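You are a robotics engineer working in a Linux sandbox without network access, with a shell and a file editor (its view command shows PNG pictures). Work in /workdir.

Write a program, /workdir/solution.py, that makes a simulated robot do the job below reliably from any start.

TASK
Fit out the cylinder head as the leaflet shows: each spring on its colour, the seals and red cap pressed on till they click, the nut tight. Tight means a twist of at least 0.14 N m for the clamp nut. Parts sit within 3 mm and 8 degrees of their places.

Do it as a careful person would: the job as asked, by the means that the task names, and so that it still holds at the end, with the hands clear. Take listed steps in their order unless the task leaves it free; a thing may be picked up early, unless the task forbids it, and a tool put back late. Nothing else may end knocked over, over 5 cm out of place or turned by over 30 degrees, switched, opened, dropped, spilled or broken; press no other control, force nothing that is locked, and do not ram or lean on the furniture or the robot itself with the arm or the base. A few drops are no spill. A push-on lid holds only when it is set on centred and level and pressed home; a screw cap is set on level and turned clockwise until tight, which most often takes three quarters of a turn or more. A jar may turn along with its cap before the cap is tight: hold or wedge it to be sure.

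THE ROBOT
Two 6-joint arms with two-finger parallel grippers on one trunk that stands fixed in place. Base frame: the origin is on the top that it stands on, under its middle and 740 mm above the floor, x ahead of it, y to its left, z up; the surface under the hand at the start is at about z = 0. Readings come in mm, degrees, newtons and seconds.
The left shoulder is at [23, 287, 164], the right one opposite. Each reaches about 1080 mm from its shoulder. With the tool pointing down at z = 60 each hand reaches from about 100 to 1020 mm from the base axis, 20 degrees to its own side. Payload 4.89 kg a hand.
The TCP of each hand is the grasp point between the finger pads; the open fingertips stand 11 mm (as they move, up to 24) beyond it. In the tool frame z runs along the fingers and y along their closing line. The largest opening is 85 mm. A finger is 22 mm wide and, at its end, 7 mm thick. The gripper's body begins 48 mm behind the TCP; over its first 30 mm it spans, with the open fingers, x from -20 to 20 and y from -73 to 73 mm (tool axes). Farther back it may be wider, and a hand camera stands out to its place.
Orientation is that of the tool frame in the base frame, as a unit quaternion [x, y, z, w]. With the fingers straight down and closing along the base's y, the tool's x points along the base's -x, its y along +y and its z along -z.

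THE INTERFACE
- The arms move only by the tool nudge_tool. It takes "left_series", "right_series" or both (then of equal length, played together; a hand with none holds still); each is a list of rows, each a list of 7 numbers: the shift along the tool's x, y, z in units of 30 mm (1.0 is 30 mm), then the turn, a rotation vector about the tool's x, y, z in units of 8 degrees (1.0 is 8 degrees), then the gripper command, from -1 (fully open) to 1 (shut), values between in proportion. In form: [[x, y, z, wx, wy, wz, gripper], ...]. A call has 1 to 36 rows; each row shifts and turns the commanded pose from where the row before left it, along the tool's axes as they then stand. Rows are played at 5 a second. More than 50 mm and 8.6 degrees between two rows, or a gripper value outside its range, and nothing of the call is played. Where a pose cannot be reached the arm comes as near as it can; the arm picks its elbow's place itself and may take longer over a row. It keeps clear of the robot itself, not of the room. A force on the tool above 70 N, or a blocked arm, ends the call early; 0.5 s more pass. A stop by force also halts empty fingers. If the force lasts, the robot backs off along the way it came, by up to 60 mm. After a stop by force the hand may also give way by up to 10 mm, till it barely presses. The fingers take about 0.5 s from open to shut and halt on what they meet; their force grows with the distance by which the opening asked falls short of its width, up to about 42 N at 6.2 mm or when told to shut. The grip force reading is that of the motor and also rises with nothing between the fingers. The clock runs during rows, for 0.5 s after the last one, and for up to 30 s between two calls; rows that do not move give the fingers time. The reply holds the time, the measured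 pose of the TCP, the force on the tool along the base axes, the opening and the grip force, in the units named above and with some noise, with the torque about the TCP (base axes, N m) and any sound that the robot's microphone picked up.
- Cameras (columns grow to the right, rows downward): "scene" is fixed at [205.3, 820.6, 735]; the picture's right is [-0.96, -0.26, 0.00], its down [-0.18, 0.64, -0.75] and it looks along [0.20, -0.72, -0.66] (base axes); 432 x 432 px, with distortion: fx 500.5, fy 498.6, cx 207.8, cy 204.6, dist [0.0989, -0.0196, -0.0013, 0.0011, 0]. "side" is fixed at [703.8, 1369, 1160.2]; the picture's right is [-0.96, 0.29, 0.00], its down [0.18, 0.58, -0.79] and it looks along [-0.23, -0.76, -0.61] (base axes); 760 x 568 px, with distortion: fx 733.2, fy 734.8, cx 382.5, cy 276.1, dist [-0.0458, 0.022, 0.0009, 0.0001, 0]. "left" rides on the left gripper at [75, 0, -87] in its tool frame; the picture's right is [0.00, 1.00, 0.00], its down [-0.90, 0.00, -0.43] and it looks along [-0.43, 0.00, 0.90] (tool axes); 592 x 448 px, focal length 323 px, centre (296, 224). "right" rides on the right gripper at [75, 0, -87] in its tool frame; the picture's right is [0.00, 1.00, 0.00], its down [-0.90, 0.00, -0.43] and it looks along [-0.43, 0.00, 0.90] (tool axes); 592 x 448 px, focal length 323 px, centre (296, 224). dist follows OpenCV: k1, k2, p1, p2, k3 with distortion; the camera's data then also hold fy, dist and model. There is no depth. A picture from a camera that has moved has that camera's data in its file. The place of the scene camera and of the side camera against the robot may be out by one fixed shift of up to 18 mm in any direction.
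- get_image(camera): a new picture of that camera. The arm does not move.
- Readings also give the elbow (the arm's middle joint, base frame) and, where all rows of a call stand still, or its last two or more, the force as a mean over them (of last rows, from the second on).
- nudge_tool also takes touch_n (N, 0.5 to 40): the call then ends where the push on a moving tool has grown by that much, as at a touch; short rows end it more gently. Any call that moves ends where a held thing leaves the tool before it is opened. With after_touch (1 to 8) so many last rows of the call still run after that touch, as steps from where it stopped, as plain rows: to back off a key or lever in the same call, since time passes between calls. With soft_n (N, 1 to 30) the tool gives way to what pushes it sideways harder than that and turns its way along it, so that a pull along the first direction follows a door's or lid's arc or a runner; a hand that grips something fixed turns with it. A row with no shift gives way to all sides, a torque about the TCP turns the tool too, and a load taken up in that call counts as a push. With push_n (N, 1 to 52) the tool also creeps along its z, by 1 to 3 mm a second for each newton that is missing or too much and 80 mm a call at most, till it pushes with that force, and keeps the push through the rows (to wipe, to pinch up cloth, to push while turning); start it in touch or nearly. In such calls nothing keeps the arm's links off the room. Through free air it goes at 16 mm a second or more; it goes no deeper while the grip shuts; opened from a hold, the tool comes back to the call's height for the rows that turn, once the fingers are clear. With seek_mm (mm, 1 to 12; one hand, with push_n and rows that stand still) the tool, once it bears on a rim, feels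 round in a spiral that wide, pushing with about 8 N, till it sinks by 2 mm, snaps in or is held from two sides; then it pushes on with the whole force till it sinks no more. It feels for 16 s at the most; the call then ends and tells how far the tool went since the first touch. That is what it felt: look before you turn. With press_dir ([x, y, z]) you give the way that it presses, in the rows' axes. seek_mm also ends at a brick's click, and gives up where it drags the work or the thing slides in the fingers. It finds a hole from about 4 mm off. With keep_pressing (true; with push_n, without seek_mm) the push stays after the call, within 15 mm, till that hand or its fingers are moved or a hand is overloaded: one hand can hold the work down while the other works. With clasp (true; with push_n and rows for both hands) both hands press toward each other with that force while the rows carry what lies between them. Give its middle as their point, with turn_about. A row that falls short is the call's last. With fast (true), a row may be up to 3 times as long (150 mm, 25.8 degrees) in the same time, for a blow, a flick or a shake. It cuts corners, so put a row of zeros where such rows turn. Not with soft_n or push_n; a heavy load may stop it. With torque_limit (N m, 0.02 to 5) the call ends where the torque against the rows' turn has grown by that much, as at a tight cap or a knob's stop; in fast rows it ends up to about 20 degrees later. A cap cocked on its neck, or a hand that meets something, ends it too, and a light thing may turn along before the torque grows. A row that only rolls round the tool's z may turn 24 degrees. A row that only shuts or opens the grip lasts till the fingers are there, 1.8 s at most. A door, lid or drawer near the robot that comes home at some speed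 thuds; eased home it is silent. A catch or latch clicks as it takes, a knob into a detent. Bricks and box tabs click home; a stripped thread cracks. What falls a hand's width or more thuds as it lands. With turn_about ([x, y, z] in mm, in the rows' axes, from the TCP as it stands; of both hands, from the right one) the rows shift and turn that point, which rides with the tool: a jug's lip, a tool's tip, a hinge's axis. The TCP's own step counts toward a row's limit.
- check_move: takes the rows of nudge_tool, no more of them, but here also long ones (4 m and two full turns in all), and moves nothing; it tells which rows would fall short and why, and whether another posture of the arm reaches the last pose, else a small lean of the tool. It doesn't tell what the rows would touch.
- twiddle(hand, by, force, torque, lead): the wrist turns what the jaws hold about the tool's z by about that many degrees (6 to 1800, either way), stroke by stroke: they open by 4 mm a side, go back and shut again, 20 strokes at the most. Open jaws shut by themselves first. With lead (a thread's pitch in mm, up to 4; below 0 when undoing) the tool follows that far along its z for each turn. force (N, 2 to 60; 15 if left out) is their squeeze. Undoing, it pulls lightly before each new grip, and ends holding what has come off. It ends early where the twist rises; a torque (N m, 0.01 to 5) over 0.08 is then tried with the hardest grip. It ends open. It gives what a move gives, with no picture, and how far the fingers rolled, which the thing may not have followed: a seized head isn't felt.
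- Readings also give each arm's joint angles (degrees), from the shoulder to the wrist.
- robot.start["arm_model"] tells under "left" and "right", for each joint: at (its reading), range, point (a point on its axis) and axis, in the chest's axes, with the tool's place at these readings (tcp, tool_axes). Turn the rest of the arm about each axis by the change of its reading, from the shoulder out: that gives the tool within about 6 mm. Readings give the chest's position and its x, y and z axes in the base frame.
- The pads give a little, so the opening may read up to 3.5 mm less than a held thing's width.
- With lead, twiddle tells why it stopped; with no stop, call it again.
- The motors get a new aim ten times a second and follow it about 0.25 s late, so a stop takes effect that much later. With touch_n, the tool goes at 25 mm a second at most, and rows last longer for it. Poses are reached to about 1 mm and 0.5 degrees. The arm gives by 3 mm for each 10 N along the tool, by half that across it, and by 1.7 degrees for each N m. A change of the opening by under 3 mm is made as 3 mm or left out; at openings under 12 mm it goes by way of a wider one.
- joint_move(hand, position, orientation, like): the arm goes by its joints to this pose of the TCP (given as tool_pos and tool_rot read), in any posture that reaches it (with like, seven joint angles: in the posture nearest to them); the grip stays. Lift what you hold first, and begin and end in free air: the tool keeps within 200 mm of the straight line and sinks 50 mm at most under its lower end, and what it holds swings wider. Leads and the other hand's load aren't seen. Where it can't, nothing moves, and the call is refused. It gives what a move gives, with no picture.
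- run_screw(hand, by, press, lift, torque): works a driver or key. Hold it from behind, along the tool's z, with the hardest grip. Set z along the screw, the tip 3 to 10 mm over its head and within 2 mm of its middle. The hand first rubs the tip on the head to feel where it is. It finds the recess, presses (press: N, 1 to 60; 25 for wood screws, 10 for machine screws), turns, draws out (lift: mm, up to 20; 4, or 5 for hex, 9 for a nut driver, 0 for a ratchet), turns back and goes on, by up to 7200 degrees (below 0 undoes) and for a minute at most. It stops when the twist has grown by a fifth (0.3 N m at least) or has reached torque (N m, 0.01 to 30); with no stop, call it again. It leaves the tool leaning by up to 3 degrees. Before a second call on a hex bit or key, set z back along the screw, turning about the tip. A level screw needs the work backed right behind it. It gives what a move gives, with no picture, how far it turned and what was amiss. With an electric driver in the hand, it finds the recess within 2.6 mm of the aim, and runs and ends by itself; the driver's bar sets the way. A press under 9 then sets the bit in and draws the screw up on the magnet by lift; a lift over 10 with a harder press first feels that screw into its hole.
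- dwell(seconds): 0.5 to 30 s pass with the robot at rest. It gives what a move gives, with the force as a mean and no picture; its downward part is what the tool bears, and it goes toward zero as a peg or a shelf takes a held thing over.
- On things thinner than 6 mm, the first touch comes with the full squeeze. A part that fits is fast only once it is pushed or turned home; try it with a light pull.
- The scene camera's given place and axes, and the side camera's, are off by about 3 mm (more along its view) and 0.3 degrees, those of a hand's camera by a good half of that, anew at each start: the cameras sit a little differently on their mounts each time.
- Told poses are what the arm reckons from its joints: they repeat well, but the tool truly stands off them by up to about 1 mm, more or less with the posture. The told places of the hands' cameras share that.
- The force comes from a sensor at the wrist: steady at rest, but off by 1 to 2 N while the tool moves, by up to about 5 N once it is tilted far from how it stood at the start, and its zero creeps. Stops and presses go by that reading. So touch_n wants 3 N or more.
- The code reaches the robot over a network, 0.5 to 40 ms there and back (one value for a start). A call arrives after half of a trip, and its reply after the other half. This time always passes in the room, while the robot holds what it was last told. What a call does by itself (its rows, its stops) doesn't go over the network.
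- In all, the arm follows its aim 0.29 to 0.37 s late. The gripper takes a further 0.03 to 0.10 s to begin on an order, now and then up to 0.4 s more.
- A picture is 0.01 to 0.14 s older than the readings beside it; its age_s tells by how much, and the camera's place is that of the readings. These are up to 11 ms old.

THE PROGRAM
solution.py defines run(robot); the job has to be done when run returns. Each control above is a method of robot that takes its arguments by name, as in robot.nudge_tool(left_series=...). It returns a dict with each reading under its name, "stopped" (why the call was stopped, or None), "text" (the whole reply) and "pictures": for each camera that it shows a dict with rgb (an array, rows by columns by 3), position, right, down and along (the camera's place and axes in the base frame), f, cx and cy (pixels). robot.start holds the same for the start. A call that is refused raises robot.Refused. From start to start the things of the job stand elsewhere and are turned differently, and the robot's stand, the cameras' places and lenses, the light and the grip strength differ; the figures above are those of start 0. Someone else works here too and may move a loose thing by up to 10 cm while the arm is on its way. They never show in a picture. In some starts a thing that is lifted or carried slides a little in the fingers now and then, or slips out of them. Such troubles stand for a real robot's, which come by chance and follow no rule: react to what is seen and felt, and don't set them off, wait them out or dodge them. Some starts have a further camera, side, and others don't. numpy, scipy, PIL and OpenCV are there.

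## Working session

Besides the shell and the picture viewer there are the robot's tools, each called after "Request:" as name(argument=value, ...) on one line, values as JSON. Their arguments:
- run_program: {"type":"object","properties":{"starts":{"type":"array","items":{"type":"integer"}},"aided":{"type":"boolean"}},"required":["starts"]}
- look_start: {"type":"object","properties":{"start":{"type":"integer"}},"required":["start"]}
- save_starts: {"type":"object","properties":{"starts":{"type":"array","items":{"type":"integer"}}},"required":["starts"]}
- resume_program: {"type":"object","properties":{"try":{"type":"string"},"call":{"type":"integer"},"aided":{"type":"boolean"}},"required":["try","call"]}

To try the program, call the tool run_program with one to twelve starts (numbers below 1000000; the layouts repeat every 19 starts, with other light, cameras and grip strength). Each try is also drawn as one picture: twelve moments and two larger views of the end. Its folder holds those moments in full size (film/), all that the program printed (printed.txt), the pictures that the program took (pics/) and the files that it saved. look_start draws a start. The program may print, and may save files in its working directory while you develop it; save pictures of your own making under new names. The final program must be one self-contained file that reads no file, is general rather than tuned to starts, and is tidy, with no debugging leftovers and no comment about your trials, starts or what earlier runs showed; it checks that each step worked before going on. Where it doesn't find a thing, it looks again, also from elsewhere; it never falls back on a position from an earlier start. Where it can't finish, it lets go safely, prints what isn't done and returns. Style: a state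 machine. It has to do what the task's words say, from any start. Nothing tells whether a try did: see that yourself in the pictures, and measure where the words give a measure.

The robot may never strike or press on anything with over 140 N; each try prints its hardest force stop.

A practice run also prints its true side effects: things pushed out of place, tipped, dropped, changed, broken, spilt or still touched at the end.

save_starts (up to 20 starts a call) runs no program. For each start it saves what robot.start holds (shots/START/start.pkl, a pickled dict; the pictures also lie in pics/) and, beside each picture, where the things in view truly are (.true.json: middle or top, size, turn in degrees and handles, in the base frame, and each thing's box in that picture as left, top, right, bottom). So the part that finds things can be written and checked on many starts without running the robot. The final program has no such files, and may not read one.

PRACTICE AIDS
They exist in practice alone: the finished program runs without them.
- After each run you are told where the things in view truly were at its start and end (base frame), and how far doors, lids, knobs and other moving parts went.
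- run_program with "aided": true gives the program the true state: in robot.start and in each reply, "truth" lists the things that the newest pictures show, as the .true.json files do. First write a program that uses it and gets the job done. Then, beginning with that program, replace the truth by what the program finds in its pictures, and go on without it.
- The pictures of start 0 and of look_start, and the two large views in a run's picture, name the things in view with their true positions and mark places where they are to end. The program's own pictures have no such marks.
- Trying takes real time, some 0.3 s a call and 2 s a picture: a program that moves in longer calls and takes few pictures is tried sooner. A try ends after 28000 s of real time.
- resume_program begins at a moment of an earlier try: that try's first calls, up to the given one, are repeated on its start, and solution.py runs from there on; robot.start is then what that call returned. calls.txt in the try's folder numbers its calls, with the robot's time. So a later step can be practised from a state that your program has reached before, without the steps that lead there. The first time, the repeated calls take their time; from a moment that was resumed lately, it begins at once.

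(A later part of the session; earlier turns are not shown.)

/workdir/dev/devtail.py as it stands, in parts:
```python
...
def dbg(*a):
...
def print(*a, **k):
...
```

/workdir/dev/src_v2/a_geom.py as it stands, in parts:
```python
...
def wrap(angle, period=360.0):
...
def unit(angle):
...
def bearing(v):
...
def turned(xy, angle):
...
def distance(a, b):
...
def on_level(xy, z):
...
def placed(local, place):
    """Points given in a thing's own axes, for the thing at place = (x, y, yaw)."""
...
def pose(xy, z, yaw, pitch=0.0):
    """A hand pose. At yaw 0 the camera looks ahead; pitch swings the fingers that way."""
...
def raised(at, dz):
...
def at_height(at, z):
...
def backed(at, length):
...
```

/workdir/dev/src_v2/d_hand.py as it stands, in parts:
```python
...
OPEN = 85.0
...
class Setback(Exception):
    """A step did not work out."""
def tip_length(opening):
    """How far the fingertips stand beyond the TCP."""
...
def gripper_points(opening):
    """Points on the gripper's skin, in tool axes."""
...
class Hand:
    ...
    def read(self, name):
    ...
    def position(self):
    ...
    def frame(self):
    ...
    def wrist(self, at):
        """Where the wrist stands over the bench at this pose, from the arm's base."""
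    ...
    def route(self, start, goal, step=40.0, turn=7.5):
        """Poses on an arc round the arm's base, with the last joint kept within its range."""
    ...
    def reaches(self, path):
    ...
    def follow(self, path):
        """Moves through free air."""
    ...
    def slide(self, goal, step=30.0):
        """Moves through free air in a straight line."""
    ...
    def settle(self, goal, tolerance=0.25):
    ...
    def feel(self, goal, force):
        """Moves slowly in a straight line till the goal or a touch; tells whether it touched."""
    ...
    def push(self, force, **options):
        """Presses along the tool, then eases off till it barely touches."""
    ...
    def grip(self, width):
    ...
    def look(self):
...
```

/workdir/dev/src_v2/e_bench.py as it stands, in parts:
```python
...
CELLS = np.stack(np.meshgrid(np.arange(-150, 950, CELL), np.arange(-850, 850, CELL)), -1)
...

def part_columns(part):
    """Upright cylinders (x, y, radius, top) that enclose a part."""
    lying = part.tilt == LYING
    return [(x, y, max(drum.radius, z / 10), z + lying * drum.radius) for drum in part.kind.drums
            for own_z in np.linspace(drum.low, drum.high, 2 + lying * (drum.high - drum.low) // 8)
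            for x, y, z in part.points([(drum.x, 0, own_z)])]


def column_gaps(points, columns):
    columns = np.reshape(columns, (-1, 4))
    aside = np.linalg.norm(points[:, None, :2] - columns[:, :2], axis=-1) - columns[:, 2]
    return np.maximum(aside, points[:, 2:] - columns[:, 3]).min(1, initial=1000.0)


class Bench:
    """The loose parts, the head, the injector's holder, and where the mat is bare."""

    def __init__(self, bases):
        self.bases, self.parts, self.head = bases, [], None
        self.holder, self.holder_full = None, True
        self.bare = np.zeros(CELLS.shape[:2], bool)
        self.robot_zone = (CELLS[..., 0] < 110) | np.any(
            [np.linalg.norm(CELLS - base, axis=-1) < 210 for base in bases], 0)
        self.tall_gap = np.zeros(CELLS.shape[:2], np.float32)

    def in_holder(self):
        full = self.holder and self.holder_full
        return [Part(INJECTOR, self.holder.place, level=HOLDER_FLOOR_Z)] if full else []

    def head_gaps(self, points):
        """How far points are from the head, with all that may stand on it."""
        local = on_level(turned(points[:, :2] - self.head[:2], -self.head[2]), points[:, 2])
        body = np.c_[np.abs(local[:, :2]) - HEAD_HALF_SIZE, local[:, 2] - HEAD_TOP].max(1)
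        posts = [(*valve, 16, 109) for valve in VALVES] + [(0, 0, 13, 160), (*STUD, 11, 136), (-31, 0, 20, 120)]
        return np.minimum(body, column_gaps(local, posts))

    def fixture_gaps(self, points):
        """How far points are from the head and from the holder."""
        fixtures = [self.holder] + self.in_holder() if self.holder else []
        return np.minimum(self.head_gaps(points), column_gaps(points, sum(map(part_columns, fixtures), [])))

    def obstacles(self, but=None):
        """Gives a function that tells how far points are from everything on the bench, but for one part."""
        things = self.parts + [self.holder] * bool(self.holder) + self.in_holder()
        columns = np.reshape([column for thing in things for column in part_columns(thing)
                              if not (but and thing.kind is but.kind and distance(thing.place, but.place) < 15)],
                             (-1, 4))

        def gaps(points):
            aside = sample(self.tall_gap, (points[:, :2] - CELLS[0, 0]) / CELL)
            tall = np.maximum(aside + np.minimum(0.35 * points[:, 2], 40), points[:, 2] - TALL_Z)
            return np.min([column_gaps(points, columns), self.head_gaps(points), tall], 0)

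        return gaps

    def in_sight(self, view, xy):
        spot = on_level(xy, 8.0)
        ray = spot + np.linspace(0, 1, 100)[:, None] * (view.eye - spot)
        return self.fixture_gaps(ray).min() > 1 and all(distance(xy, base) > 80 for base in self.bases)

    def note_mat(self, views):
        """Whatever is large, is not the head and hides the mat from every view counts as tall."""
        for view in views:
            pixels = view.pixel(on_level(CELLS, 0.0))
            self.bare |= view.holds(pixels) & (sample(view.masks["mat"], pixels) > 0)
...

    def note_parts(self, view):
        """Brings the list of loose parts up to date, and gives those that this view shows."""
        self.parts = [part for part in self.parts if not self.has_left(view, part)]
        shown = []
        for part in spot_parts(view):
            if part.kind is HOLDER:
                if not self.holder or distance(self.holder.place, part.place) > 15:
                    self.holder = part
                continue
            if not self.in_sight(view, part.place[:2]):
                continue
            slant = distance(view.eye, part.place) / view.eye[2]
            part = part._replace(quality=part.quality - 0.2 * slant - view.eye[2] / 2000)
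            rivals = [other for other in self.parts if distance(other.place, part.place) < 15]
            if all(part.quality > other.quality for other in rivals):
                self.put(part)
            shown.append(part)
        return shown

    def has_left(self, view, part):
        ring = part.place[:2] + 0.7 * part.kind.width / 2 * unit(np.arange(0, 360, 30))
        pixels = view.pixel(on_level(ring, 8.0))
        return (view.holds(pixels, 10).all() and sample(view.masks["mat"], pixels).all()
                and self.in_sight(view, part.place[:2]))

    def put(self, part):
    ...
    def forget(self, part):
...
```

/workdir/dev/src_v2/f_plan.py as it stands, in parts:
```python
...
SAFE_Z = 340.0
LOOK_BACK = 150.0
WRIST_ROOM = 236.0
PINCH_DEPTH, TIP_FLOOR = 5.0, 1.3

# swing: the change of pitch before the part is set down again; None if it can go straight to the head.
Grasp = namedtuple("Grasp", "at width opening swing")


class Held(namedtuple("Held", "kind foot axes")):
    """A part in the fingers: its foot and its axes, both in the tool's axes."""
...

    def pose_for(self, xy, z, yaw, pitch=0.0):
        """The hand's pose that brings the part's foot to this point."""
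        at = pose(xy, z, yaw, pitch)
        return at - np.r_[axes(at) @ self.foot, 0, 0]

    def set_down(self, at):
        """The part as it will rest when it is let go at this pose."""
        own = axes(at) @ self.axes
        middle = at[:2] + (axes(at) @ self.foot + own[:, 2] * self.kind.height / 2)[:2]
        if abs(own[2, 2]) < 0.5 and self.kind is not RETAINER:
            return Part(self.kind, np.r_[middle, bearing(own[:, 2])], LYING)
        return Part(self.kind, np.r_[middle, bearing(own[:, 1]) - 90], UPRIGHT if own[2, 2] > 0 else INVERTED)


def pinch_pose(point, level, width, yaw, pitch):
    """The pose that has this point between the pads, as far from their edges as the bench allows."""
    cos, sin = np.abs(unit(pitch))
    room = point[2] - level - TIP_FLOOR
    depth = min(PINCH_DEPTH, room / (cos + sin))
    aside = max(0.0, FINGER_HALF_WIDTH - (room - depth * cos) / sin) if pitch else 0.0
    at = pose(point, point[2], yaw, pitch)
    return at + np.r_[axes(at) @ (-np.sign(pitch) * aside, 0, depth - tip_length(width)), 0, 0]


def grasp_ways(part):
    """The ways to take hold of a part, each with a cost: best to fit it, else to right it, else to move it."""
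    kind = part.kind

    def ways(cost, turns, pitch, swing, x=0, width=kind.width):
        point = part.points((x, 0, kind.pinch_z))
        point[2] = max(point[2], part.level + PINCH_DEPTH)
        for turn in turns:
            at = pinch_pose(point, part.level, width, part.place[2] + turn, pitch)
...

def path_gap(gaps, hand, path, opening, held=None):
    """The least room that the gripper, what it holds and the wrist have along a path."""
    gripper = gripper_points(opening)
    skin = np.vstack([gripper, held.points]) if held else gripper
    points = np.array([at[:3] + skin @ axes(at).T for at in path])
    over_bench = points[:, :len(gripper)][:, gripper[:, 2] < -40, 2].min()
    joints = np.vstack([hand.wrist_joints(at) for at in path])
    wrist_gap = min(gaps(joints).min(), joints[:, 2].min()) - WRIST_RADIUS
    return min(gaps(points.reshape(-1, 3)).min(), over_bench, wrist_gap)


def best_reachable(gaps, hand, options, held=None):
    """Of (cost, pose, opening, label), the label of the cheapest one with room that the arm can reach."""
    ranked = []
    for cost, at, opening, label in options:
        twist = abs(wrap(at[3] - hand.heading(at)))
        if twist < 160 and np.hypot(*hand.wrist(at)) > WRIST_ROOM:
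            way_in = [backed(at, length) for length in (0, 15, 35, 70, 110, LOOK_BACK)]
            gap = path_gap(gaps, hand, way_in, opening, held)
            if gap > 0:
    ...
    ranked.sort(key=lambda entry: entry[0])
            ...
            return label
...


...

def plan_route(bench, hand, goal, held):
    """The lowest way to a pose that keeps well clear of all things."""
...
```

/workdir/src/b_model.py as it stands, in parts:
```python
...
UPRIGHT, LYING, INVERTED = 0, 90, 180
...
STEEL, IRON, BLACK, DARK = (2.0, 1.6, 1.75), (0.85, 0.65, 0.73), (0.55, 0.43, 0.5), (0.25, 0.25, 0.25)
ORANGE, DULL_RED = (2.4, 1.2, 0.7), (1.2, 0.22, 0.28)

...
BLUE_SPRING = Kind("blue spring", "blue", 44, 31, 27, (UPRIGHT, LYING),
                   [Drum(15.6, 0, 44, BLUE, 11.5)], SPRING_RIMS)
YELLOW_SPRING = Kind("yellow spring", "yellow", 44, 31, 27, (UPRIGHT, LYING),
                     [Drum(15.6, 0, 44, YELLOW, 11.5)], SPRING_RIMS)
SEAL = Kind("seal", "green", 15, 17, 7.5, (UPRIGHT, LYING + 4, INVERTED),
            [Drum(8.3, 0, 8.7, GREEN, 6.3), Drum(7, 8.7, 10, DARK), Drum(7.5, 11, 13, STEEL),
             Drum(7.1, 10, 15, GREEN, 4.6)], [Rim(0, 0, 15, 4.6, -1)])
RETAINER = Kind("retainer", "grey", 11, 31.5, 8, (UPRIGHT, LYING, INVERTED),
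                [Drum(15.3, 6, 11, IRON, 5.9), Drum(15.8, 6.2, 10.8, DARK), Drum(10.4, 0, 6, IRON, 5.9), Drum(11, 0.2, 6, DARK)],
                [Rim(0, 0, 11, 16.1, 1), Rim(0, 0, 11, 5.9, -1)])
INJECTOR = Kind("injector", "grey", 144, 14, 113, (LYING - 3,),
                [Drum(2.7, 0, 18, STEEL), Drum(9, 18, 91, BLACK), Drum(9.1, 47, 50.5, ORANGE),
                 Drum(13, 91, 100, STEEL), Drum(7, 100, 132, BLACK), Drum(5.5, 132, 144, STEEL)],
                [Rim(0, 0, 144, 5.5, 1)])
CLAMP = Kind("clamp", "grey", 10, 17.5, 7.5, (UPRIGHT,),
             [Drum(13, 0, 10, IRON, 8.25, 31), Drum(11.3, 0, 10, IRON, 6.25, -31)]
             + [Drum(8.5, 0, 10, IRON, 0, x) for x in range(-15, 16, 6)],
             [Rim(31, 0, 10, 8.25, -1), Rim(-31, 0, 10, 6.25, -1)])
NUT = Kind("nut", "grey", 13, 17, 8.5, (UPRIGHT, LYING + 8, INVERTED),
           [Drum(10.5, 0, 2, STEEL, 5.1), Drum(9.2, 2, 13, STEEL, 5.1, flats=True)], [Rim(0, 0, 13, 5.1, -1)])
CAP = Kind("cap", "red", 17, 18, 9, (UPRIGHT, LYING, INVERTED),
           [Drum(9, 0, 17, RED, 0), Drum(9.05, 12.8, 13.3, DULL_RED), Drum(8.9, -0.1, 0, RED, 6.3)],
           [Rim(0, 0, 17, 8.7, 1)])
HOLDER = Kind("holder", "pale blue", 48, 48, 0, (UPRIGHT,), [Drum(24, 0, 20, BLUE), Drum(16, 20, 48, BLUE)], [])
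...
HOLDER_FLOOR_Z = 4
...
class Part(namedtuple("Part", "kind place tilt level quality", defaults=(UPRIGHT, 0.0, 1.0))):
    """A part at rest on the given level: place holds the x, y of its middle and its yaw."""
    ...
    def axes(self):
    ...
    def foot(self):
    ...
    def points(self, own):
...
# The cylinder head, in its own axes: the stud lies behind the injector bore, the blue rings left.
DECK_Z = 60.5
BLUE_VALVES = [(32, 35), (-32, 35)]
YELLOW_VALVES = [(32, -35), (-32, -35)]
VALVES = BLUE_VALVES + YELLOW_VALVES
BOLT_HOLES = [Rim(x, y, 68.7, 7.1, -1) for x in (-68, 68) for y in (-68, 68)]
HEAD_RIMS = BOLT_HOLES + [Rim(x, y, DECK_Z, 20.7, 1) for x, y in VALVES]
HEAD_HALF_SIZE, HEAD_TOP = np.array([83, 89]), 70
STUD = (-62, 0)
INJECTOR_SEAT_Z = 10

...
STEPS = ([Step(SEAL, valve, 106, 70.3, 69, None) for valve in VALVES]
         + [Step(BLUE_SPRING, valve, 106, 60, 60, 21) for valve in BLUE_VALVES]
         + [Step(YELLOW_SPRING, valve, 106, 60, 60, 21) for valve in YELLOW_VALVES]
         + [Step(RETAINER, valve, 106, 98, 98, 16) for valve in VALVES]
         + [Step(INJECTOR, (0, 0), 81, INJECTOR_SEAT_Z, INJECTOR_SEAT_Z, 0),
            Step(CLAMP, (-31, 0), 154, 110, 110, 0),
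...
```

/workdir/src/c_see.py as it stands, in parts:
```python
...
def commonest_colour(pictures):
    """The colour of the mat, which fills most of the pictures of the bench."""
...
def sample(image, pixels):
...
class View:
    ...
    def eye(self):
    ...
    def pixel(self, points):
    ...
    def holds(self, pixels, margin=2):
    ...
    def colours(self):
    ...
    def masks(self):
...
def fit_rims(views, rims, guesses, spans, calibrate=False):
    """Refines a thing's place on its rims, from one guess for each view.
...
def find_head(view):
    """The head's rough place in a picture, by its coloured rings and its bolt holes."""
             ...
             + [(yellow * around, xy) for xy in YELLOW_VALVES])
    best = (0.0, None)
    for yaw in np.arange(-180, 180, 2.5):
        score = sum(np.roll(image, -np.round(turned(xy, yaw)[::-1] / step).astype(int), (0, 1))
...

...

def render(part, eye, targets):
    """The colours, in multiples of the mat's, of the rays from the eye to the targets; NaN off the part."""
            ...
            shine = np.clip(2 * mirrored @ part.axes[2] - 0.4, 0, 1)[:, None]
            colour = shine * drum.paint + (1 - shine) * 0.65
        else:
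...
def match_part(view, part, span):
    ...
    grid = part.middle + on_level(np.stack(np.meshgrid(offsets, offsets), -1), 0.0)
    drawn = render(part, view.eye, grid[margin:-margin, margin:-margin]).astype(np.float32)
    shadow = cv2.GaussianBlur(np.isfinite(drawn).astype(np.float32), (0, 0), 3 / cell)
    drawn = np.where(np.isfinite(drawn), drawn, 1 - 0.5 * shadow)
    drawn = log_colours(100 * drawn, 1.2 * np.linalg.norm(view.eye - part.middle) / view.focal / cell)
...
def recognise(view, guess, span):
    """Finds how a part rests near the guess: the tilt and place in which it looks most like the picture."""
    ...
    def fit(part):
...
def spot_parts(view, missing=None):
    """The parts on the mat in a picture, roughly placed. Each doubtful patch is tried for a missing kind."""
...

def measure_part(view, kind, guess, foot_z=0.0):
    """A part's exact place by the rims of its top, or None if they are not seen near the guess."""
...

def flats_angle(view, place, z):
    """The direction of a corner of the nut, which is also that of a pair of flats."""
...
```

```bash
cd /workdir; python - <<'E'
p='src/b_model.py'; s=open(p).read()
s=s.replace('''DECK_Z = 60.5
''','''DECK_Z, DECK_HALF_SIZE, DECK_RIM_Z = 60.5, 76, 65
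''')
s=s.replace('''HEAD_HALF_SIZE, HEAD_TOP = np.array([83, 89]), 70
STUD = (-62, 0)
''','''HEAD_HALF_SIZE = np.array([83, 89])
STUD = (-62, 0)
# What stands on the deck of the bare head, as upright cylinders: x, y, radius, top.
HEAD_POSTS = ([(*valve, 8.5, 106) for valve in VALVES] + [(hole.x, hole.y, 11, 69) for hole in BOLT_HOLES]
              + [(0, 0, 13, 81), (*STUD, 9, 136)])
''')
s=s.replace('ORANGE, DULL_RED = (2.4, 1.2, 0.7), (1.2, 0.22, 0.28)','ORANGE, DULL_RED, DECK = (2.4, 1.2, 0.7), (1.2, 0.22, 0.28), (1.9, 1.5, 1.65)')
open(p,'w').write(s)

p='src/c_see.py'; s=open(p).read()
s=s.replace('def render(part, eye, targets):','def render(part, eye, targets, floor):')
s=s.replace('(1 - shine) * 0.65','(1 - shine) * 0.65 * floor')
s=s.replace('''    drawn = render(part, view.eye, grid[margin:-margin, margin:-margin]).astype(np.float32)''','''    floor = np.array(DECK if part.level == DECK_Z else (1, 1, 1))
    drawn = render(part, view.eye, grid[margin:-margin, margin:-margin], floor)''')
s=s.replace("drawn, 1 - 0.5 * shadow)","drawn, floor * (1 - 0.5 * shadow))")
open(p,'w').write(s)

p='src/e_bench.py'; s=open(p).read()
a=s.index('def part_columns'); b=s.index('def column_gaps')
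s=s[:a]+'''def part_columns(parts):
    """Upright cylinders (x, y, radius, top) that enclose these parts."""
    return [(x, y, max(drum.radius, z / 12), z + part.lying * drum.radius)
            for part in parts for drum in part.kind.drums
            for own_z in np.linspace(drum.low, drum.high, 2 + part.lying * int(drum.high - drum.low) // 8)
            for x, y, z in part.points([(drum.x, 0, own_z)]) if part.lying or own_z == drum.high]


'''+s[b:]
a=s.index('class Bench'); b=s.index('        def gaps(points):')
s=s[:a]+'''class Bench:
    """The loose parts, the head and what is fitted to it, the injector's holder, and where the mat is bare."""

    def __init__(self, bases):
        self.bases, self.parts, self.head, self.holder = bases, [], None, None
        self.posts = list(HEAD_POSTS)
        self.bare = np.zeros(CELLS.shape[:2], bool)
        self.robot_zone = (CELLS[..., 0] < 110) | np.any(
            [np.linalg.norm(CELLS - base, axis=-1) < 210 for base in bases], 0)
        self.tall_gap = np.zeros(CELLS.shape[:2], np.float32)

    def of_kind(self, kind):
        return [part for part in self.parts if part.kind is kind]

    def expect_injector(self):
        if self.holder:
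            self.put(Part(INJECTOR, self.holder.place, level=HOLDER_FLOOR_Z))

    def note_fitted(self, step):
        self.posts += part_columns([Part(step.kind, np.r_[step.spot, 0], level=step.home_z)])

    def head_gaps(self, points):
        """How far points are from the head's sides, its rim and what stands on it."""
        local = on_level(turned(points[:, :2] - self.head[:2], -self.head[2]), points[:, 2])
        inside = DECK_HALF_SIZE - np.abs(local[:, :2]).max(1)
        walls = np.c_[np.abs(local[:, :2]) - HEAD_HALF_SIZE, np.minimum(inside, local[:, 2] - DECK_Z + 10),
                      local[:, 2] - DECK_RIM_Z].max(1)
        return np.minimum(walls, column_gaps(local, self.posts))

    def fixture_gaps(self, points):
        """How far points are from the head and from the holder."""
        injector = [part for part in self.parts if part.level == HOLDER_FLOOR_Z]
        columns = part_columns([self.holder] + injector if self.holder else [])
        return np.minimum(self.head_gaps(points), column_gaps(points, columns))

    def obstacles(self, but=None):
        """Gives a function that tells how far points are from everything on the bench, but for one part."""
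        things = self.parts + [self.holder] * bool(self.holder)
        columns = np.reshape(part_columns(
            thing for thing in things
            if not (but and thing.kind is but.kind and distance(thing.place, but.place) < 15)), (-1, 4))

'''+s[b:]
s=s.replace('''    def note_parts(self, view):''','''    def note_parts(self, view, missing=None):''').replace("for part in spot_parts(view):","for part in spot_parts(view, missing):")
s=s.replace('''        return (view.holds(pixels, 10).all() and sample(view.masks["mat"], pixels).all()
''','''        return (not part.level and view.holds(pixels, 10).all() and sample(view.masks["mat"], pixels).all()
''')
s=s.replace('''    def has_left(self''','''    def find_on_deck(self, view, kind):
        """The best match for a part that has fallen onto the head; the head's own features are painted over."""
        def cover(points, value):
            pixels = view.pixel(on_level(placed(points[:, :2], self.head), points[:, 2]))
            cv2.fillConvexPoly(deck, cv2.convexHull(np.round(pixels).astype(np.int32)), value)

        deck, circle = np.zeros(view.rgb.shape[:2], np.uint8), unit(np.arange(0, 360, 20))
        cover(on_level(DECK_HALF_SIZE * np.sqrt(2) * unit(np.arange(45, 360, 90)), DECK_Z), 1)
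        rings = [(*valve, 21, DECK_Z) for valve in VALVES if kind in (BLUE_SPRING, YELLOW_SPRING)]
        for x, y, radius, top in self.posts + rings:
            cover(np.vstack([on_level((x, y) + (radius + 1) * circle, z) for z in (DECK_Z, top)]), 0)
        plain = copy.copy(view)
        plain.colours = np.where(deck[..., None], view.colours, np.median(view.colours[deck > 0], 0))
        return recognise(plain, Part(kind, self.head, level=DECK_Z), DECK_HALF_SIZE)

    def has_left(self''')
open(p,'w').write(s)
p='src/a_geom.py'; s=open(p).read(); s='import copy\n'+s; open(p,'w').write(s)

p='src/f_plan.py'; s=open(p).read()
a=s.index('    def set_down'); b=s.index('def pinch_pose')
s=s[:a]+'''    def set_down(self, at):
        """The part as it will rest on the mat when it is let go at this pose."""
        kind, own = self.kind, axes(at) @ self.axes
        middle = at[:2] + (axes(at) @ self.foot + own[:, 2] * kind.height / 2)[:2]
        lying = [tilt for tilt in kind.rests if tilt not in (UPRIGHT, INVERTED)]
        if lying and abs(own[2, 2]) < 0.5 and kind is not RETAINER:
            return Part(kind, np.r_[middle, bearing(own[:, 2])], lying[0])
        inverted = own[2, 2] < 0 and INVERTED in kind.rests
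        return Part(kind, np.r_[middle, bearing(own[:, 1]) - 90], INVERTED if inverted else UPRIGHT)


'''+s[b:]
a=s.index('def grasp_ways'); b=s.index('def path_gap')
s=s[:a]+'''def pinches(part, turns, pitch, swing, spot=None, width=None, cost=0.0):
    """Grasps with their costs, at these turns of the hand from the part's yaw, at a spot in its own axes."""
    kind, width = part.kind, width or part.kind.width
    point = part.points(spot or (0, 0, kind.pinch_z))
    point[2] = max(point[2], part.level + PINCH_DEPTH)
    for turn, aside in itertools.product(turns, (0, -6, 6) if swing == 0 else (0,)):
        yaw = part.place[2] + turn
        at = pinch_pose(point + np.r_[aside * unit(yaw), 0], part.level, width, yaw, pitch)
        askew = abs(wrap(turn, 180)) if kind is CLAMP and not spot else 0
        for play, crowding in ((14, 0), (7, 3)):
            grasp = Grasp(at, width, width + play + 0.6 * askew, swing)
            yield grasp, cost + crowding + 0.3 * askew + 0.7 * abs(aside)


def useful_grasps(part):
    """The grasps from which a part can be fitted or, if it has fallen over, be turned towards upright."""
    kind = part.kind
    ahead, back = {RETAINER.name: (33, -67), INJECTOR.name: (28, -59)}.get(kind.name, (25, -55))
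    if part.tilt == UPRIGHT:
        square = {CLAMP.name: LENGTHWISE, NUT.name: range(0, 360, 60)}.get(kind.name, ANY_TURN)
        yield from pinches(part, square, 0, None)
        return
    spot, width = INJECTOR_WAIST if kind is INJECTOR else (None, None)
    either_end = kind in (BLUE_SPRING, YELLOW_SPRING)
    for end, pitch, swing in ((0, back, ahead - back), (180, ahead, back - ahead)):
        turns = ANY_TURN if part.tilt == INVERTED else LENGTHWISE if either_end else [end]
        yield from pinches(part, turns, pitch, swing, spot, width)


def moving_grasps(part):
    """The grasps by which a part can at least be brought to a better place."""
    kind = part.kind
    for pitch in (0, -15, -25, -35, -45, -55):
        ways = [(ANY_TURN, None, None)]
        if kind is CLAMP:
            turns = [turn + askew for turn in LENGTHWISE for askew in (-30, -15, 0, 15, 30)]
            ways = [(turns, None, None)] + [(turns, (eye.x, 0, kind.pinch_z), 2 * eye.radius) for eye in kind.drums[:2]]
        elif kind is INJECTOR:
            ways = [(LENGTHWISE, *INJECTOR_WAIST)] * part.lying
        elif part.lying:
            middle = (0, 0, kind.height / 2)
            ways = [(LENGTHWISE, middle, kind.width), ((90, 270), middle, kind.height)]
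        for rank, (turns, spot, width) in enumerate(ways):
            yield from pinches(part, turns, pitch, 0, spot, width, 4 * min(rank, 1) - 0.15 * pitch)


'''+s[b:]
s=s.replace("PINCH_DEPTH, TIP_FLOOR = 5.0, 1.3\n","PINCH_DEPTH, TIP_FLOOR = 5.0, 1.3\nANY_TURN, LENGTHWISE = range(0, 360, 15), (0, 180)\n# The spot near the injector's centre of gravity, and its width there.\nINJECTOR_WAIST = (0, 0, 76), 18\n")
a=s.index('def best_reachable'); b=s.index('def plan_route')
s=s[:a]+'''def crampedness(gaps, hand, at, opening, held=None):
    """A cost for how twisted and hemmed in the hand is at a pose and on its way in; infinite if it won't fit."""
    twist = abs(wrap(at[3] - hand.heading(at)))
    if twist > 160 or np.hypot(*hand.wrist(at)) < WRIST_ROOM:
        return np.inf
    gap = path_gap(gaps, hand, [backed(at, length) for length in (0, 15, 35, 70, 110, LOOK_BACK)], opening, held)
    return 0.02 * twist - min(gap, 15) - 3 * min(gap, 4) if gap > 0 else np.inf


def best_reachable(hand, options):
    """Of (cost, pose, label), the label of the cheapest one that the arm can reach."""
    for _, at, label in sorted((option for option in options if option[0] < np.inf), key=lambda o: o[0])[:80]:
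        ready = backed(at, LOOK_BACK)
        way_there = hand.route(at_height(hand.at, SAFE_Z), at_height(ready, SAFE_Z), 150, 30)
        if hand.reaches(way_there + [ready, backed(at, 40), at, raised(at, 12)]):
            return label
    return None


def plan_grasp(bench, hand, part, blocked):
    """The best grasp of a part that is not like one of the blocked poses."""
    def is_new(at):
        return all(distance(at, old) > 8 or abs(wrap(at[3] - old[3])) > 50 or abs(at[4] - old[4]) > 15
                   for old in blocked)

    gaps = bench.obstacles(but=part)
    for grasps in [useful_grasps] * (part.level != DECK_Z) + [moving_grasps]:
        best = best_reachable(hand, [(cost + crampedness(gaps, hand, grasp.at, grasp.opening), grasp.at, grasp)
                                     for grasp, cost in grasps(part) if is_new(grasp.at)])
        if best:
            return best
    return None


def plan_set_down(bench, hand, held, pitch):
    """A pose at this pitch in which the held part just touches an open piece of the mat, handy for the next grasp."""
    gaps = bench.obstacles()
    spots = CELLS[::6, ::6][bench.bare[::6, ::6]]
    reach = np.linalg.norm(spots - hand.base, axis=1)
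    spots = spots[(reach > 300) & (reach < 600) & (spots[:, 0] > 150) & (hand.sign * spots[:, 1] > -60)]
    costs = (0.02 * np.linalg.norm(spots - hand.position[:2], axis=1)
             - 0.2 * np.minimum(gaps(on_level(spots, 0.0)), 95))
    opening = hand.read("opening")
    lowest = (np.vstack([gripper_points(opening), held.points]) @ axes(pose((0, 0), 0, 0, pitch))[2]).min()
    options = []
    for index, turn in itertools.product(np.argsort(costs)[:30], range(-180, 180, 30)):
        at = held.pose_for(spots[index], 0, hand.at[3] + turn, pitch, held.kind.height / 2)
        at = at_height(at, -lowest)
        cost = costs[index] + 0.02 * abs(turn) + crampedness(gaps, hand, at, opening + 14, held)
        handy = cost < np.inf and any(crampedness(gaps, hand, grasp.at, grasp.opening) < -15
                                      for grasp, _ in useful_grasps(held.set_down(at)))
        options.append((cost + 30 * (not handy), at, at))
    return best_reachable(hand, options)


def plan_into_holder(bench, hand, held, pitch):
    """A pose at this pitch in which the held injector stands in its holder."""
    gaps = bench.obstacles(but=bench.holder)
    poses = [held.pose_for(bench.holder.place, HOLDER_FLOOR_Z, yaw, pitch) for yaw in ANY_TURN]
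    return best_reachable(hand, [(crampedness(gaps, hand, at, held.kind.width + 20), at, at) for at in poses])


'''+s[b:]
s=s.replace('''    def pose_for(self, xy, z, yaw, pitch=0.0):
        """The hand's pose that brings the part's foot to this point."""
        at = pose(xy, z, yaw, pitch)
        return at - np.r_[axes(at) @ self.foot, 0, 0]''','''    def pose_for(self, xy, z, yaw, pitch=0.0, over_foot=0.0):
        """The hand's pose that brings the part's foot, or a point on its axis, to this place."""
        at = pose(xy, z, yaw, pitch)
        return at - np.r_[axes(at) @ (self.foot + over_foot * self.axes[:, 2]), 0, 0]''')
open(p,'w').write(s)
E
cat > src/g_job.py <<'E'

# ---------------------------------------------------------------- the job

SWEEP = [(430, 400, 0), (270, 400, -20), (270, 130, -20), (430, 130, 0)]
CALIBRATION = [(0, -40, SAFE_Z, 0), (30, 30, SAFE_Z, 130), (-30, 30, SAFE_Z, -130),
               (0, -25, 195, -130), (0, 25, 195, 130), (0, 0, 195, 0)]
LOOKOUTS = ([pose((x, y), SAFE_Z, 0, pitch) for x, pitch in ((270, -20), (440, 0))
             for y in (-510, -310, -100, 100, 310, 510)]
            + [pose((560, y), SAFE_Z, 0, -12) for y in (-330, -110, 110, 330)])
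NUT_TORQUE, NUT_PITCH = 0.23, 1.5
PRESS_FORCES = (20, 30, 40, 50)
TRIES_PER_STEP = 24


class Job:
    """The state machine: each state is a method that returns the next one."""

    def __init__(self, robot):
        self.robot = robot
        self.hands = [Hand(robot, "left"), Hand(robot, "right")]
        self.hand = self.hands[0]
        self.bench = Bench([hand.base for hand in self.hands])
        self.steps = list(STEPS)
        self.part = self.grasp = self.held = self.aim = None
        self.surveyed = self.searched = self.on_head = False
        self.blocked = []
        self.tries = self.fastenings = 0

    def run(self):
        state = self.survey
        while state and self.tries < TRIES_PER_STEP + 5:
            try:
                dbg("state", state.__name__, self.steps[0].kind.name if self.steps else "")
                state = state()
            except (Setback, self.robot.Refused) as setback:
                print(f"Setback: {setback}")
                self.tries += 1
                state = self.recover
        for step in self.steps:
            print(f"Not done: {step.kind.name}")

    # ---- helpers

    def travel(self, goal):
        self.hand.follow(plan_route(self.bench, self.hand, goal, self.held))

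    def park(self):
        self.hand.width = OPEN
        self.hand.slide(at_height(self.hand.at, SAFE_Z), 42)
        self.hand.follow(self.hand.route(self.hand.at, pose((430, 520 * self.hand.sign), SAFE_Z, 0)))

    def use(self, hand):
        if hand is not self.hand:
            self.park()
            self.hand = hand

    def hand_for(self, xy):
        return min(self.hands, key=lambda hand: distance(hand.base, xy))

    def look_from(self, at):
        self.travel(at)
        return self.hand.look()

    def hold(self, part):
        hand = self.hand
        self.held = Held(part.kind, (part.foot - hand.position) @ hand.frame, hand.frame.T @ part.axes)

    def held_foot(self):
        return self.hand.position + self.hand.frame @ self.held.foot

    def let_go(self, play):
        self.held = None
        self.hand.grip(self.hand.read("opening") + play)

    def working_yaw(self):
        """The hand's yaw at the head: square to it, so that the fingers pass between the valves."""
        head = self.bench.head
        heading = self.hand.heading(pose(head, 0, 0))
        return heading + wrap(head[2] - heading, 180)

    def fitting_yaw(self):
        return self.bench.head[2] - self.held.yaw if self.held.kind is CLAMP else self.working_yaw()

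    def over_aim(self, tip_z, opening):
        """The upright pose over the place being worked on, with the fingertips at this height."""
        return pose(self.aim, tip_z + tip_length(opening), self.working_yaw())

    def take_aim(self, view):
        """Measures the head anew, and with it the place where the step's part goes."""
        step = self.steps[0]
        head, share = fit_rims([view], HEAD_RIMS, [self.bench.head], (3, 1.5, 1))
        if share < 0.25:
            head, share = fit_rims([view], HEAD_RIMS, [find_head(view)[1]], (3, 1.5, 1))
        dbg("head", head, share)
        if share < 0.25:
            raise Setback("the head is not seen")
        self.bench.head, self.aim = head, placed(step.spot, head)
        if step.kind in (CLAMP, CAP):
            top = measure_part(view, Part(INJECTOR, head, level=INJECTOR_SEAT_Z))
            dbg("injector top", None if top is None else top.place - head)
            if top:
                self.aim += (top.place - head)[:2] * (0.5 if step.kind is CLAMP else 1)

    def measure(self, view):
        """The chosen part as this close view shows it, or None if it is not there."""
        guess = self.part
        for part in self.bench.note_parts(view):
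            if part.kind is guess.kind and distance(part.place, guess.place) < 15:
                guess = guess._replace(place=np.r_[part.place[:2], guess.place[2]])
        if guess.level == HOLDER_FLOOR_Z:
            return measure_part(view, guess)
        part = recognise(view, guess, 8)
        dbg("recognised", part.tilt, part.place, part.quality)
        if part.quality < 0.45:
            return None
        exact = measure_part(view, part) if part.tilt == UPRIGHT else None
        return exact if exact or part.kind is CLAMP else part._replace(quality=1.0)

    def all_found(self):
        kind = self.steps[0].kind
        return len(self.bench.of_kind(kind)) >= sum(step.kind is kind for step in self.steps)

    def search_deck(self):
        head, kind, finds = self.bench.head, self.steps[0].kind, []
        self.use(self.hand_for(head))
        for x, y in [(0, 0), (45, 0), (0, 45), (-45, 0), (0, -45)]:
            yaw = self.hand.heading(pose(head, 0, 0))
            at = pose(placed((x, y), head) + 90 * unit(yaw), 240, yaw, -15)
            finds.append(self.bench.find_on_deck(self.look_from(at), kind))
            dbg("on deck", finds[-1].tilt, finds[-1].place, finds[-1].quality)
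        best = max(finds, key=lambda part: part.quality)
        if best.quality > 0.55 and sum(distance(best.place, part.place) < 6 for part in finds) > 1:
            self.bench.put(best)

    def press_home(self):
        for force in PRESS_FORCES:
            if not self.hand.clicked:
                self.hand.push(force)

    def turn_nut(self, degrees):
        hand = self.hand
        hand.reply = self.robot.twiddle(hand=hand.side, by=degrees, force=20, torque=NUT_TORQUE,
                                        lead=NUT_PITCH * np.sign(degrees).item())
        dbg("twiddled", hand.at, hand.reply["stopped"], hand.reply.get("fingers rolled"), hand.read("opening"))
        hand.width = NUT.width + 10

    def step_done(self):
        self.bench.note_fitted(self.steps.pop(0))
        self.tries, self.on_head, self.blocked = 0, False, []
        return self.choose

    # ---- states

    def survey(self):
        """Looks over the bench with both hands, and finds the head, the parts and what is in the way."""
        for hand in self.hands:
            hand.slide(at_height(hand.at, SAFE_Z))
        for self.hand in self.hands:
            self.park()
        views = []
        for hand in self.hands[::-1]:
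            self.use(hand)
            for x, y, pitch in SWEEP:
                hand.follow(hand.route(hand.at, pose((x, y * hand.sign), SAFE_Z, 0, pitch)))
                views.append(hand.look())
            hand.camera.mat = commonest_colour([view.rgb for view in views[-len(SWEEP):]])
        self.bench.head = max((find_head(view) for view in views), key=lambda find: find[0])[1]
        for hand in self.hands:
            self.use(hand)
            views += self.calibrate()
        holders = [part for view in views for part in spot_parts(view) if part.kind is HOLDER]
        self.bench.holder = max(holders, key=lambda part: part.quality, default=None)
        self.bench.expect_injector()
        self.bench.note_mat(views)
        for view in views:
            self.bench.note_parts(view)
        dbg("parts", len(self.bench.parts))
        self.surveyed = True
        return self.choose

    def calibrate(self):
        """Fits the head's place and the camera's mount to several views of the head."""
        hand, views, guesses = self.hand, [], []
        for x, y, z, twist in CALIBRATION:
            at = pose(self.bench.head[:2] + (x, y), z, 0)
            at[3] = hand.heading(at) + twist
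            hand.follow(hand.route(hand.at, at))
            views.append(hand.look())
            score, guess = find_head(views[-1])
            if score < 0.4:
                raise Setback("the head is not seen")
            guesses.append(fit_rims(views[-1:], HEAD_RIMS, [guess], (3, 2.5))[0])
        self.bench.head, share = fit_rims(views, HEAD_RIMS, guesses, (3, 1.5, 1), calibrate=True)
        dbg("calibrated", hand.side, self.bench.head, share, hand.camera.mount)
        if share < 0.5:
            raise Setback("the views of the head do not agree")
        return views

    def choose(self):
        """Chooses the part for the next step, and the hand nearest to it."""
        self.tries += 1
        if not self.steps or self.tries > TRIES_PER_STEP:
            return self.finish
        parts = self.bench.of_kind(self.steps[0].kind)
        if not parts or not (self.all_found() or self.searched):
            return self.search
        self.part = max(parts, key=lambda part: (part.level, part.quality))
        self.use(self.hand_for(self.part.place))
        return self.inspect

    def search(self):
        """Looks for a missing part: close by, on the head, and then all over the bench."""
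        kind, start = self.steps[0].kind, self.hand.position
        self.hand.width, self.searched = OPEN, True
        lookouts = [at_height(self.hand.at, SAFE_Z)] + sorted(LOOKOUTS, key=lambda at: distance(at, start))
        for count, at in enumerate(lookouts):
            self.use(self.hand_for(at) if count else self.hand)
            self.bench.note_parts(self.look_from(at), missing=kind)
            if count == 2 and not self.all_found():
                self.search_deck()
            if self.all_found():
                return self.choose
        if kind is INJECTOR:
            self.bench.expect_injector()
        self.tries += TRIES_PER_STEP // 4
        return self.choose

    def inspect(self):
        """Looks at the part from where the hand will come down on it, till plan and picture agree."""
        hand, looks = self.hand, []
        while True:
            self.grasp = plan_grasp(self.bench, hand, self.part, self.blocked)
            dbg("plan", self.part.place, self.part.tilt, self.grasp)
            if self.grasp is None:
                self.bench.forget(self.part)
                self.blocked = []
                raise Setback(f"the {self.part.kind.name} is out of reach")
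            ready = backed(self.grasp.at, 75 if self.part.level else LOOK_BACK)
            if self.part.level == DECK_Z or len(looks) > 3 or looks and distance(ready, looks[-1]) < 8:
                return self.pick
            looks.append(ready)
            hand.width = OPEN
            part = self.measure(self.look_from(ready))
            self.bench.forget(self.part)
            if part is None:
                self.searched = False
                return self.choose
            self.part = part
            self.bench.put(part)

    def pick(self):
        hand, part, (at, width, opening, swing) = self.hand, self.part, self.grasp
        hand.width = opening
        self.travel(backed(at, 75 if part.level == HOLDER_FLOOR_Z else LOOK_BACK))
        hand.slide(backed(at, 60))
        hand.settle(backed(at, 60 if part.level == DECK_Z else 45), 0.5)
        if not hand.feel(at, 6):
            hand.settle(at, 0.3)
        elif np.linalg.norm(hand.position - at[:3]) > 2.5:
            self.blocked.append(at)
            if part.level == DECK_Z:
                self.bench.forget(part)
            raise Setback(f"the fingers met something on the way to the {part.kind.name}")
        hand.grip(0)
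        dbg("gripped", hand.position - at[:3], hand.read("opening"), hand.read("grip_force"), hand.read("wrist_force"))
        self.bench.forget(part)
        if not -3.5 < hand.read("opening") - width < (3 if swing is None else 6):
            raise Setback(f"the fingers did not close on the {part.kind.name}")
        if part.kind is CLAMP and width == CLAMP.width:
            part = part._replace(place=part.place - (0, 0, wrap(part.place[2] - at[3], 180)))
        if part.level == HOLDER_FLOOR_Z:
            self.bench.holder = Part(HOLDER, part.place)
        self.hold(part)
        if swing is None:
            self.held.foot[1] = 0
        hand.slide(backed(at, 65), 12)
        if swing is None:
            return self.carry
        return self.stand_injector if part.kind is INJECTOR and swing else self.put_down

    def put_down(self):
        """Sets the held part on an open piece of the mat, turned as the grasp was meant to turn it."""
        hand, held = self.hand, self.held
        at = plan_set_down(self.bench, hand, held, self.grasp.at[4] + (self.grasp.swing or 0))
        dbg("set down at", at)
        if at is None:
            raise Setback("there is no room to put a part down")
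        self.travel(raised(backed(at, 35), 15))
        hand.slide(raised(at, 10))
        hand.feel(raised(at, -6), 4)
        dbg("put down", hand.at - at)
        self.bench.put(held.set_down(hand.at))
        self.let_go(14)
        hand.slide(backed(at, 40), 10)
        hand.slide(backed(at, LOOK_BACK))
        return self.choose

    def stand_injector(self):
        """Puts the injector, which can't stand by itself, back into its holder."""
        hand = self.hand
        at = plan_into_holder(self.bench, hand, self.held, self.grasp.at[4] + (self.grasp.swing or 0))
        dbg("into holder at", at)
        if at is None:
            raise Setback("the holder is out of reach")
        self.travel(raised(at, HOLDER.height + 20))
        hand.settle(raised(at, HOLDER.height + 5))
        hand.feel(raised(at, -6), 5)
        dbg("in holder", hand.at - at, hand.read("wrist_force"))
        if hand.position[2] > at[2] + 10:
            hand.push(10, seek_mm=8, press_dir=(-hand.frame[2]).tolist())
            dbg("in holder", hand.at - at, hand.read("wrist_force"))
        self.let_go(16)
        self.bench.expect_injector()
        hand.slide(backed(hand.at, 100), 10)
        return self.choose

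    def carry(self):
        """Brings the part over the head, to where the camera sees its place."""
        step, yaw = self.steps[0], self.fitting_yaw()
        on_injector = step.kind in (CLAMP, CAP)
        over = self.bench.head[:2] + 45 * unit(yaw) if on_injector else placed(step.spot, self.bench.head)
        self.take_aim(self.look_from(self.held.pose_for(over, 190 if on_injector else 165, yaw)))
        return self.insert

    def insert(self):
        """Lowers the part onto its guide by feel, and lets go once it is well on."""
        step, hand, held, yaw = self.steps[0], self.hand, self.held, self.fitting_yaw()
        hand.clicked = False
        hand.slide(held.pose_for(self.aim, self.held_foot()[2], yaw))
        hand.slide(held.pose_for(self.aim, step.entry_z + 12, yaw))
        hand.settle(held.pose_for(self.aim, step.entry_z + 12, yaw))
        self.on_head, self.fastenings = True, 0
        hand.feel(held.pose_for(self.aim, step.rest_z - 7, yaw), 6)
        dbg("felt", self.held_foot() - (*self.aim, step.rest_z), hand.read("wrist_force"))
        if self.held_foot()[2] > step.rest_z + 3:
            hand.push(10, seek_mm=4)
            dbg("sought", self.held_foot() - (*self.aim, step.rest_z), hand.read("wrist_force"))
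        if self.held_foot()[2] > min(step.rest_z + 8, step.entry_z - 1.5):
            raise Setback(f"the {step.kind.name} does not go on")
        self.let_go(10)
        hand.slide(raised(hand.at, 15), 8)
        return self.fasten

    def fasten(self):
        self.fastenings += 1
        if self.fastenings > 2:
            return self.take_off
        return {SEAL.name: self.press_seal, NUT.name: self.tighten}.get(self.steps[0].kind.name, self.check_seat)

    def press_seal(self):
        """Takes the seal by its neck and presses on its shoulder till it clicks."""
        step, hand = self.steps[0], self.hand
        for neck_z in (11, 12.5, 10):
            if hand.clicked:
                break
            at = self.over_aim(step.rest_z + neck_z, SEAL.width)
            hand.slide(raised(at, 8))
            hand.feel(at, 6)
            hand.settle(at, 0.4)
            hand.grip(0)
            dbg("neck", hand.position - at[:3], hand.read("opening"), hand.read("wrist_force"))
            if hand.read("opening") < 12.5:
                self.on_head = False
                raise Setback("no seal is on the valve")
            self.press_home()
            hand.grip(SEAL.width + 10)
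        hand.slide(self.over_aim(step.entry_z + 25, SEAL.width))
        if not hand.clicked:
            raise Setback("the seal does not click")
        return self.step_done()

    def tighten(self):
        step, hand = self.steps[0], self.hand
        for turns in range(0, 14, 2):
            foot_z = max(step.rest_z - turns * NUT_PITCH, step.home_z + 1)
            hand.slide(self.over_aim(foot_z + 5, NUT.width))
            self.turn_nut(720)
            if "torque asked for" in str(hand.reply["stopped"]):
                hand.slide(raised(hand.at, 25), 8)
                return self.check_seat
        raise Setback("the nut does not come tight")

    def check_seat(self):
        """Feels with the fingertips whether the part's top is as high as it should be; presses the cap on."""
        step, hand = self.steps[0], self.hand
        home = self.over_aim(step.home_z + step.kind.height, step.straddle)
        hand.slide(at_height(hand.at, max(hand.position[2], home[2] + 18)))
        hand.slide(raised(home, 18))
        hand.grip(step.straddle)
        hand.settle(raised(home, 18), 0.4)
        hand.feel(raised(home, -8), 6)
        dbg("top", True, hand.position - home[:3], hand.read("opening"))
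        if step.kind is CAP and hand.position[2] > home[2] - 2.5:
            self.press_home()
            dbg("top pressed", hand.clicked, hand.position - home[:3], hand.read("wrist_force"))
        proud = hand.position[2] - home[2]
        hand.slide(raised(home, 25))
        if proud < -2.5:
            self.on_head = False
            raise Setback(f"no {step.kind.name} is in its place")
        if proud > 2.2 or step.kind is CAP and not hand.clicked:
            raise Setback(f"the {step.kind.name} is not home")
        return self.step_done()

    def take_off(self):
        """Takes a part that will not sit right off the head, to begin the step again."""
        step, hand, kind = self.steps[0], self.hand, self.steps[0].kind
        self.on_head = False
        at = self.over_aim(step.rest_z + kind.pinch_z - 2, kind.width)
        hand.grip(kind.width + 12)
        hand.slide(raised(at, 30))
        hand.feel(at, 6)
        if kind is NUT:
            self.turn_nut(-1800)
        hand.grip(0)
        if abs(hand.read("opening") - kind.width) > 4.5:
            raise Setback(f"the {kind.name} can't be taken off")
        self.hold(Part(kind, np.r_[self.aim, self.bench.head[2]], level=step.rest_z + hand.position[2] - at[2]))
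        self.grasp = Grasp(at, kind.width, hand.width, None)
        if hand.feel(raised(hand.at, step.entry_z - step.rest_z + 10), 25):
            self.let_go(10)
            self.on_head, self.fastenings = True, 0
            raise Setback(f"the {kind.name} is stuck")
        return self.put_back

    def put_back(self):
        return self.stand_injector if self.held.kind is INJECTOR else self.put_down

    def recover(self):
        """Gets the hand clear after a setback, and goes on from what it still holds or has put on."""
        hand, holding = self.hand, self.held and self.hand.read("opening") > 8
        if not holding:
            self.held = None
            hand.grip(max(hand.read("opening") + 8, 27))
        hand.slide(backed(hand.at, np.clip(240 - hand.position[2], 0, LOOK_BACK)))
        if holding:
            self.on_head = False
            return self.put_back
        if self.tries > TRIES_PER_STEP:
            return self.finish
        if not self.surveyed:
            return self.survey
        self.searched = False
        return self.fasten if self.on_head else self.choose

    def finish(self):
        self.park()
        return None


def run(robot):
    Job(robot).run()
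E
python - <<'E'
p='/workdir/src/c_see.py'; s=open(p).read()
a=s.index('def measure_part'); b=s.index('def flats_angle')
s=s[:a]+'''def measure_part(view, guess):
    """An upright part placed exactly by the rims of its top, or None if they are not seen near the guess."""
    kind = guess.kind
    rims = [rim._replace(z=rim.z + guess.level) for rim in kind.top_rims]
    flips = (0, 180) if kind is CLAMP else (0,)
    for shift in [(0, 0), (3, 0), (-3, 0), (0, 3), (0, -3)]:
        starts = [guess.place + (*shift, flip) for flip in flips]
        place, share = max((fit_rims([view], rims, [start], (2.5, 1.5, 1)) for start in starts),
                           key=lambda fit: fit[1])
        if share > (0.7 if kind is CLAMP else 0.55):
            if kind is not CLAMP:
                place[2] = flats_angle(view, place, rims[0].z) if kind is NUT else guess.place[2]
            return Part(kind, place, level=guess.level)
    return None


'''+s[b:]
s=s.replace("    best = (0.0, None)\n","    best = (0.0, np.r_[grid[0, 0], 0])\n")
open(p,'w').write(s)
E
python dev/build.py
```

```text
(no output)
```

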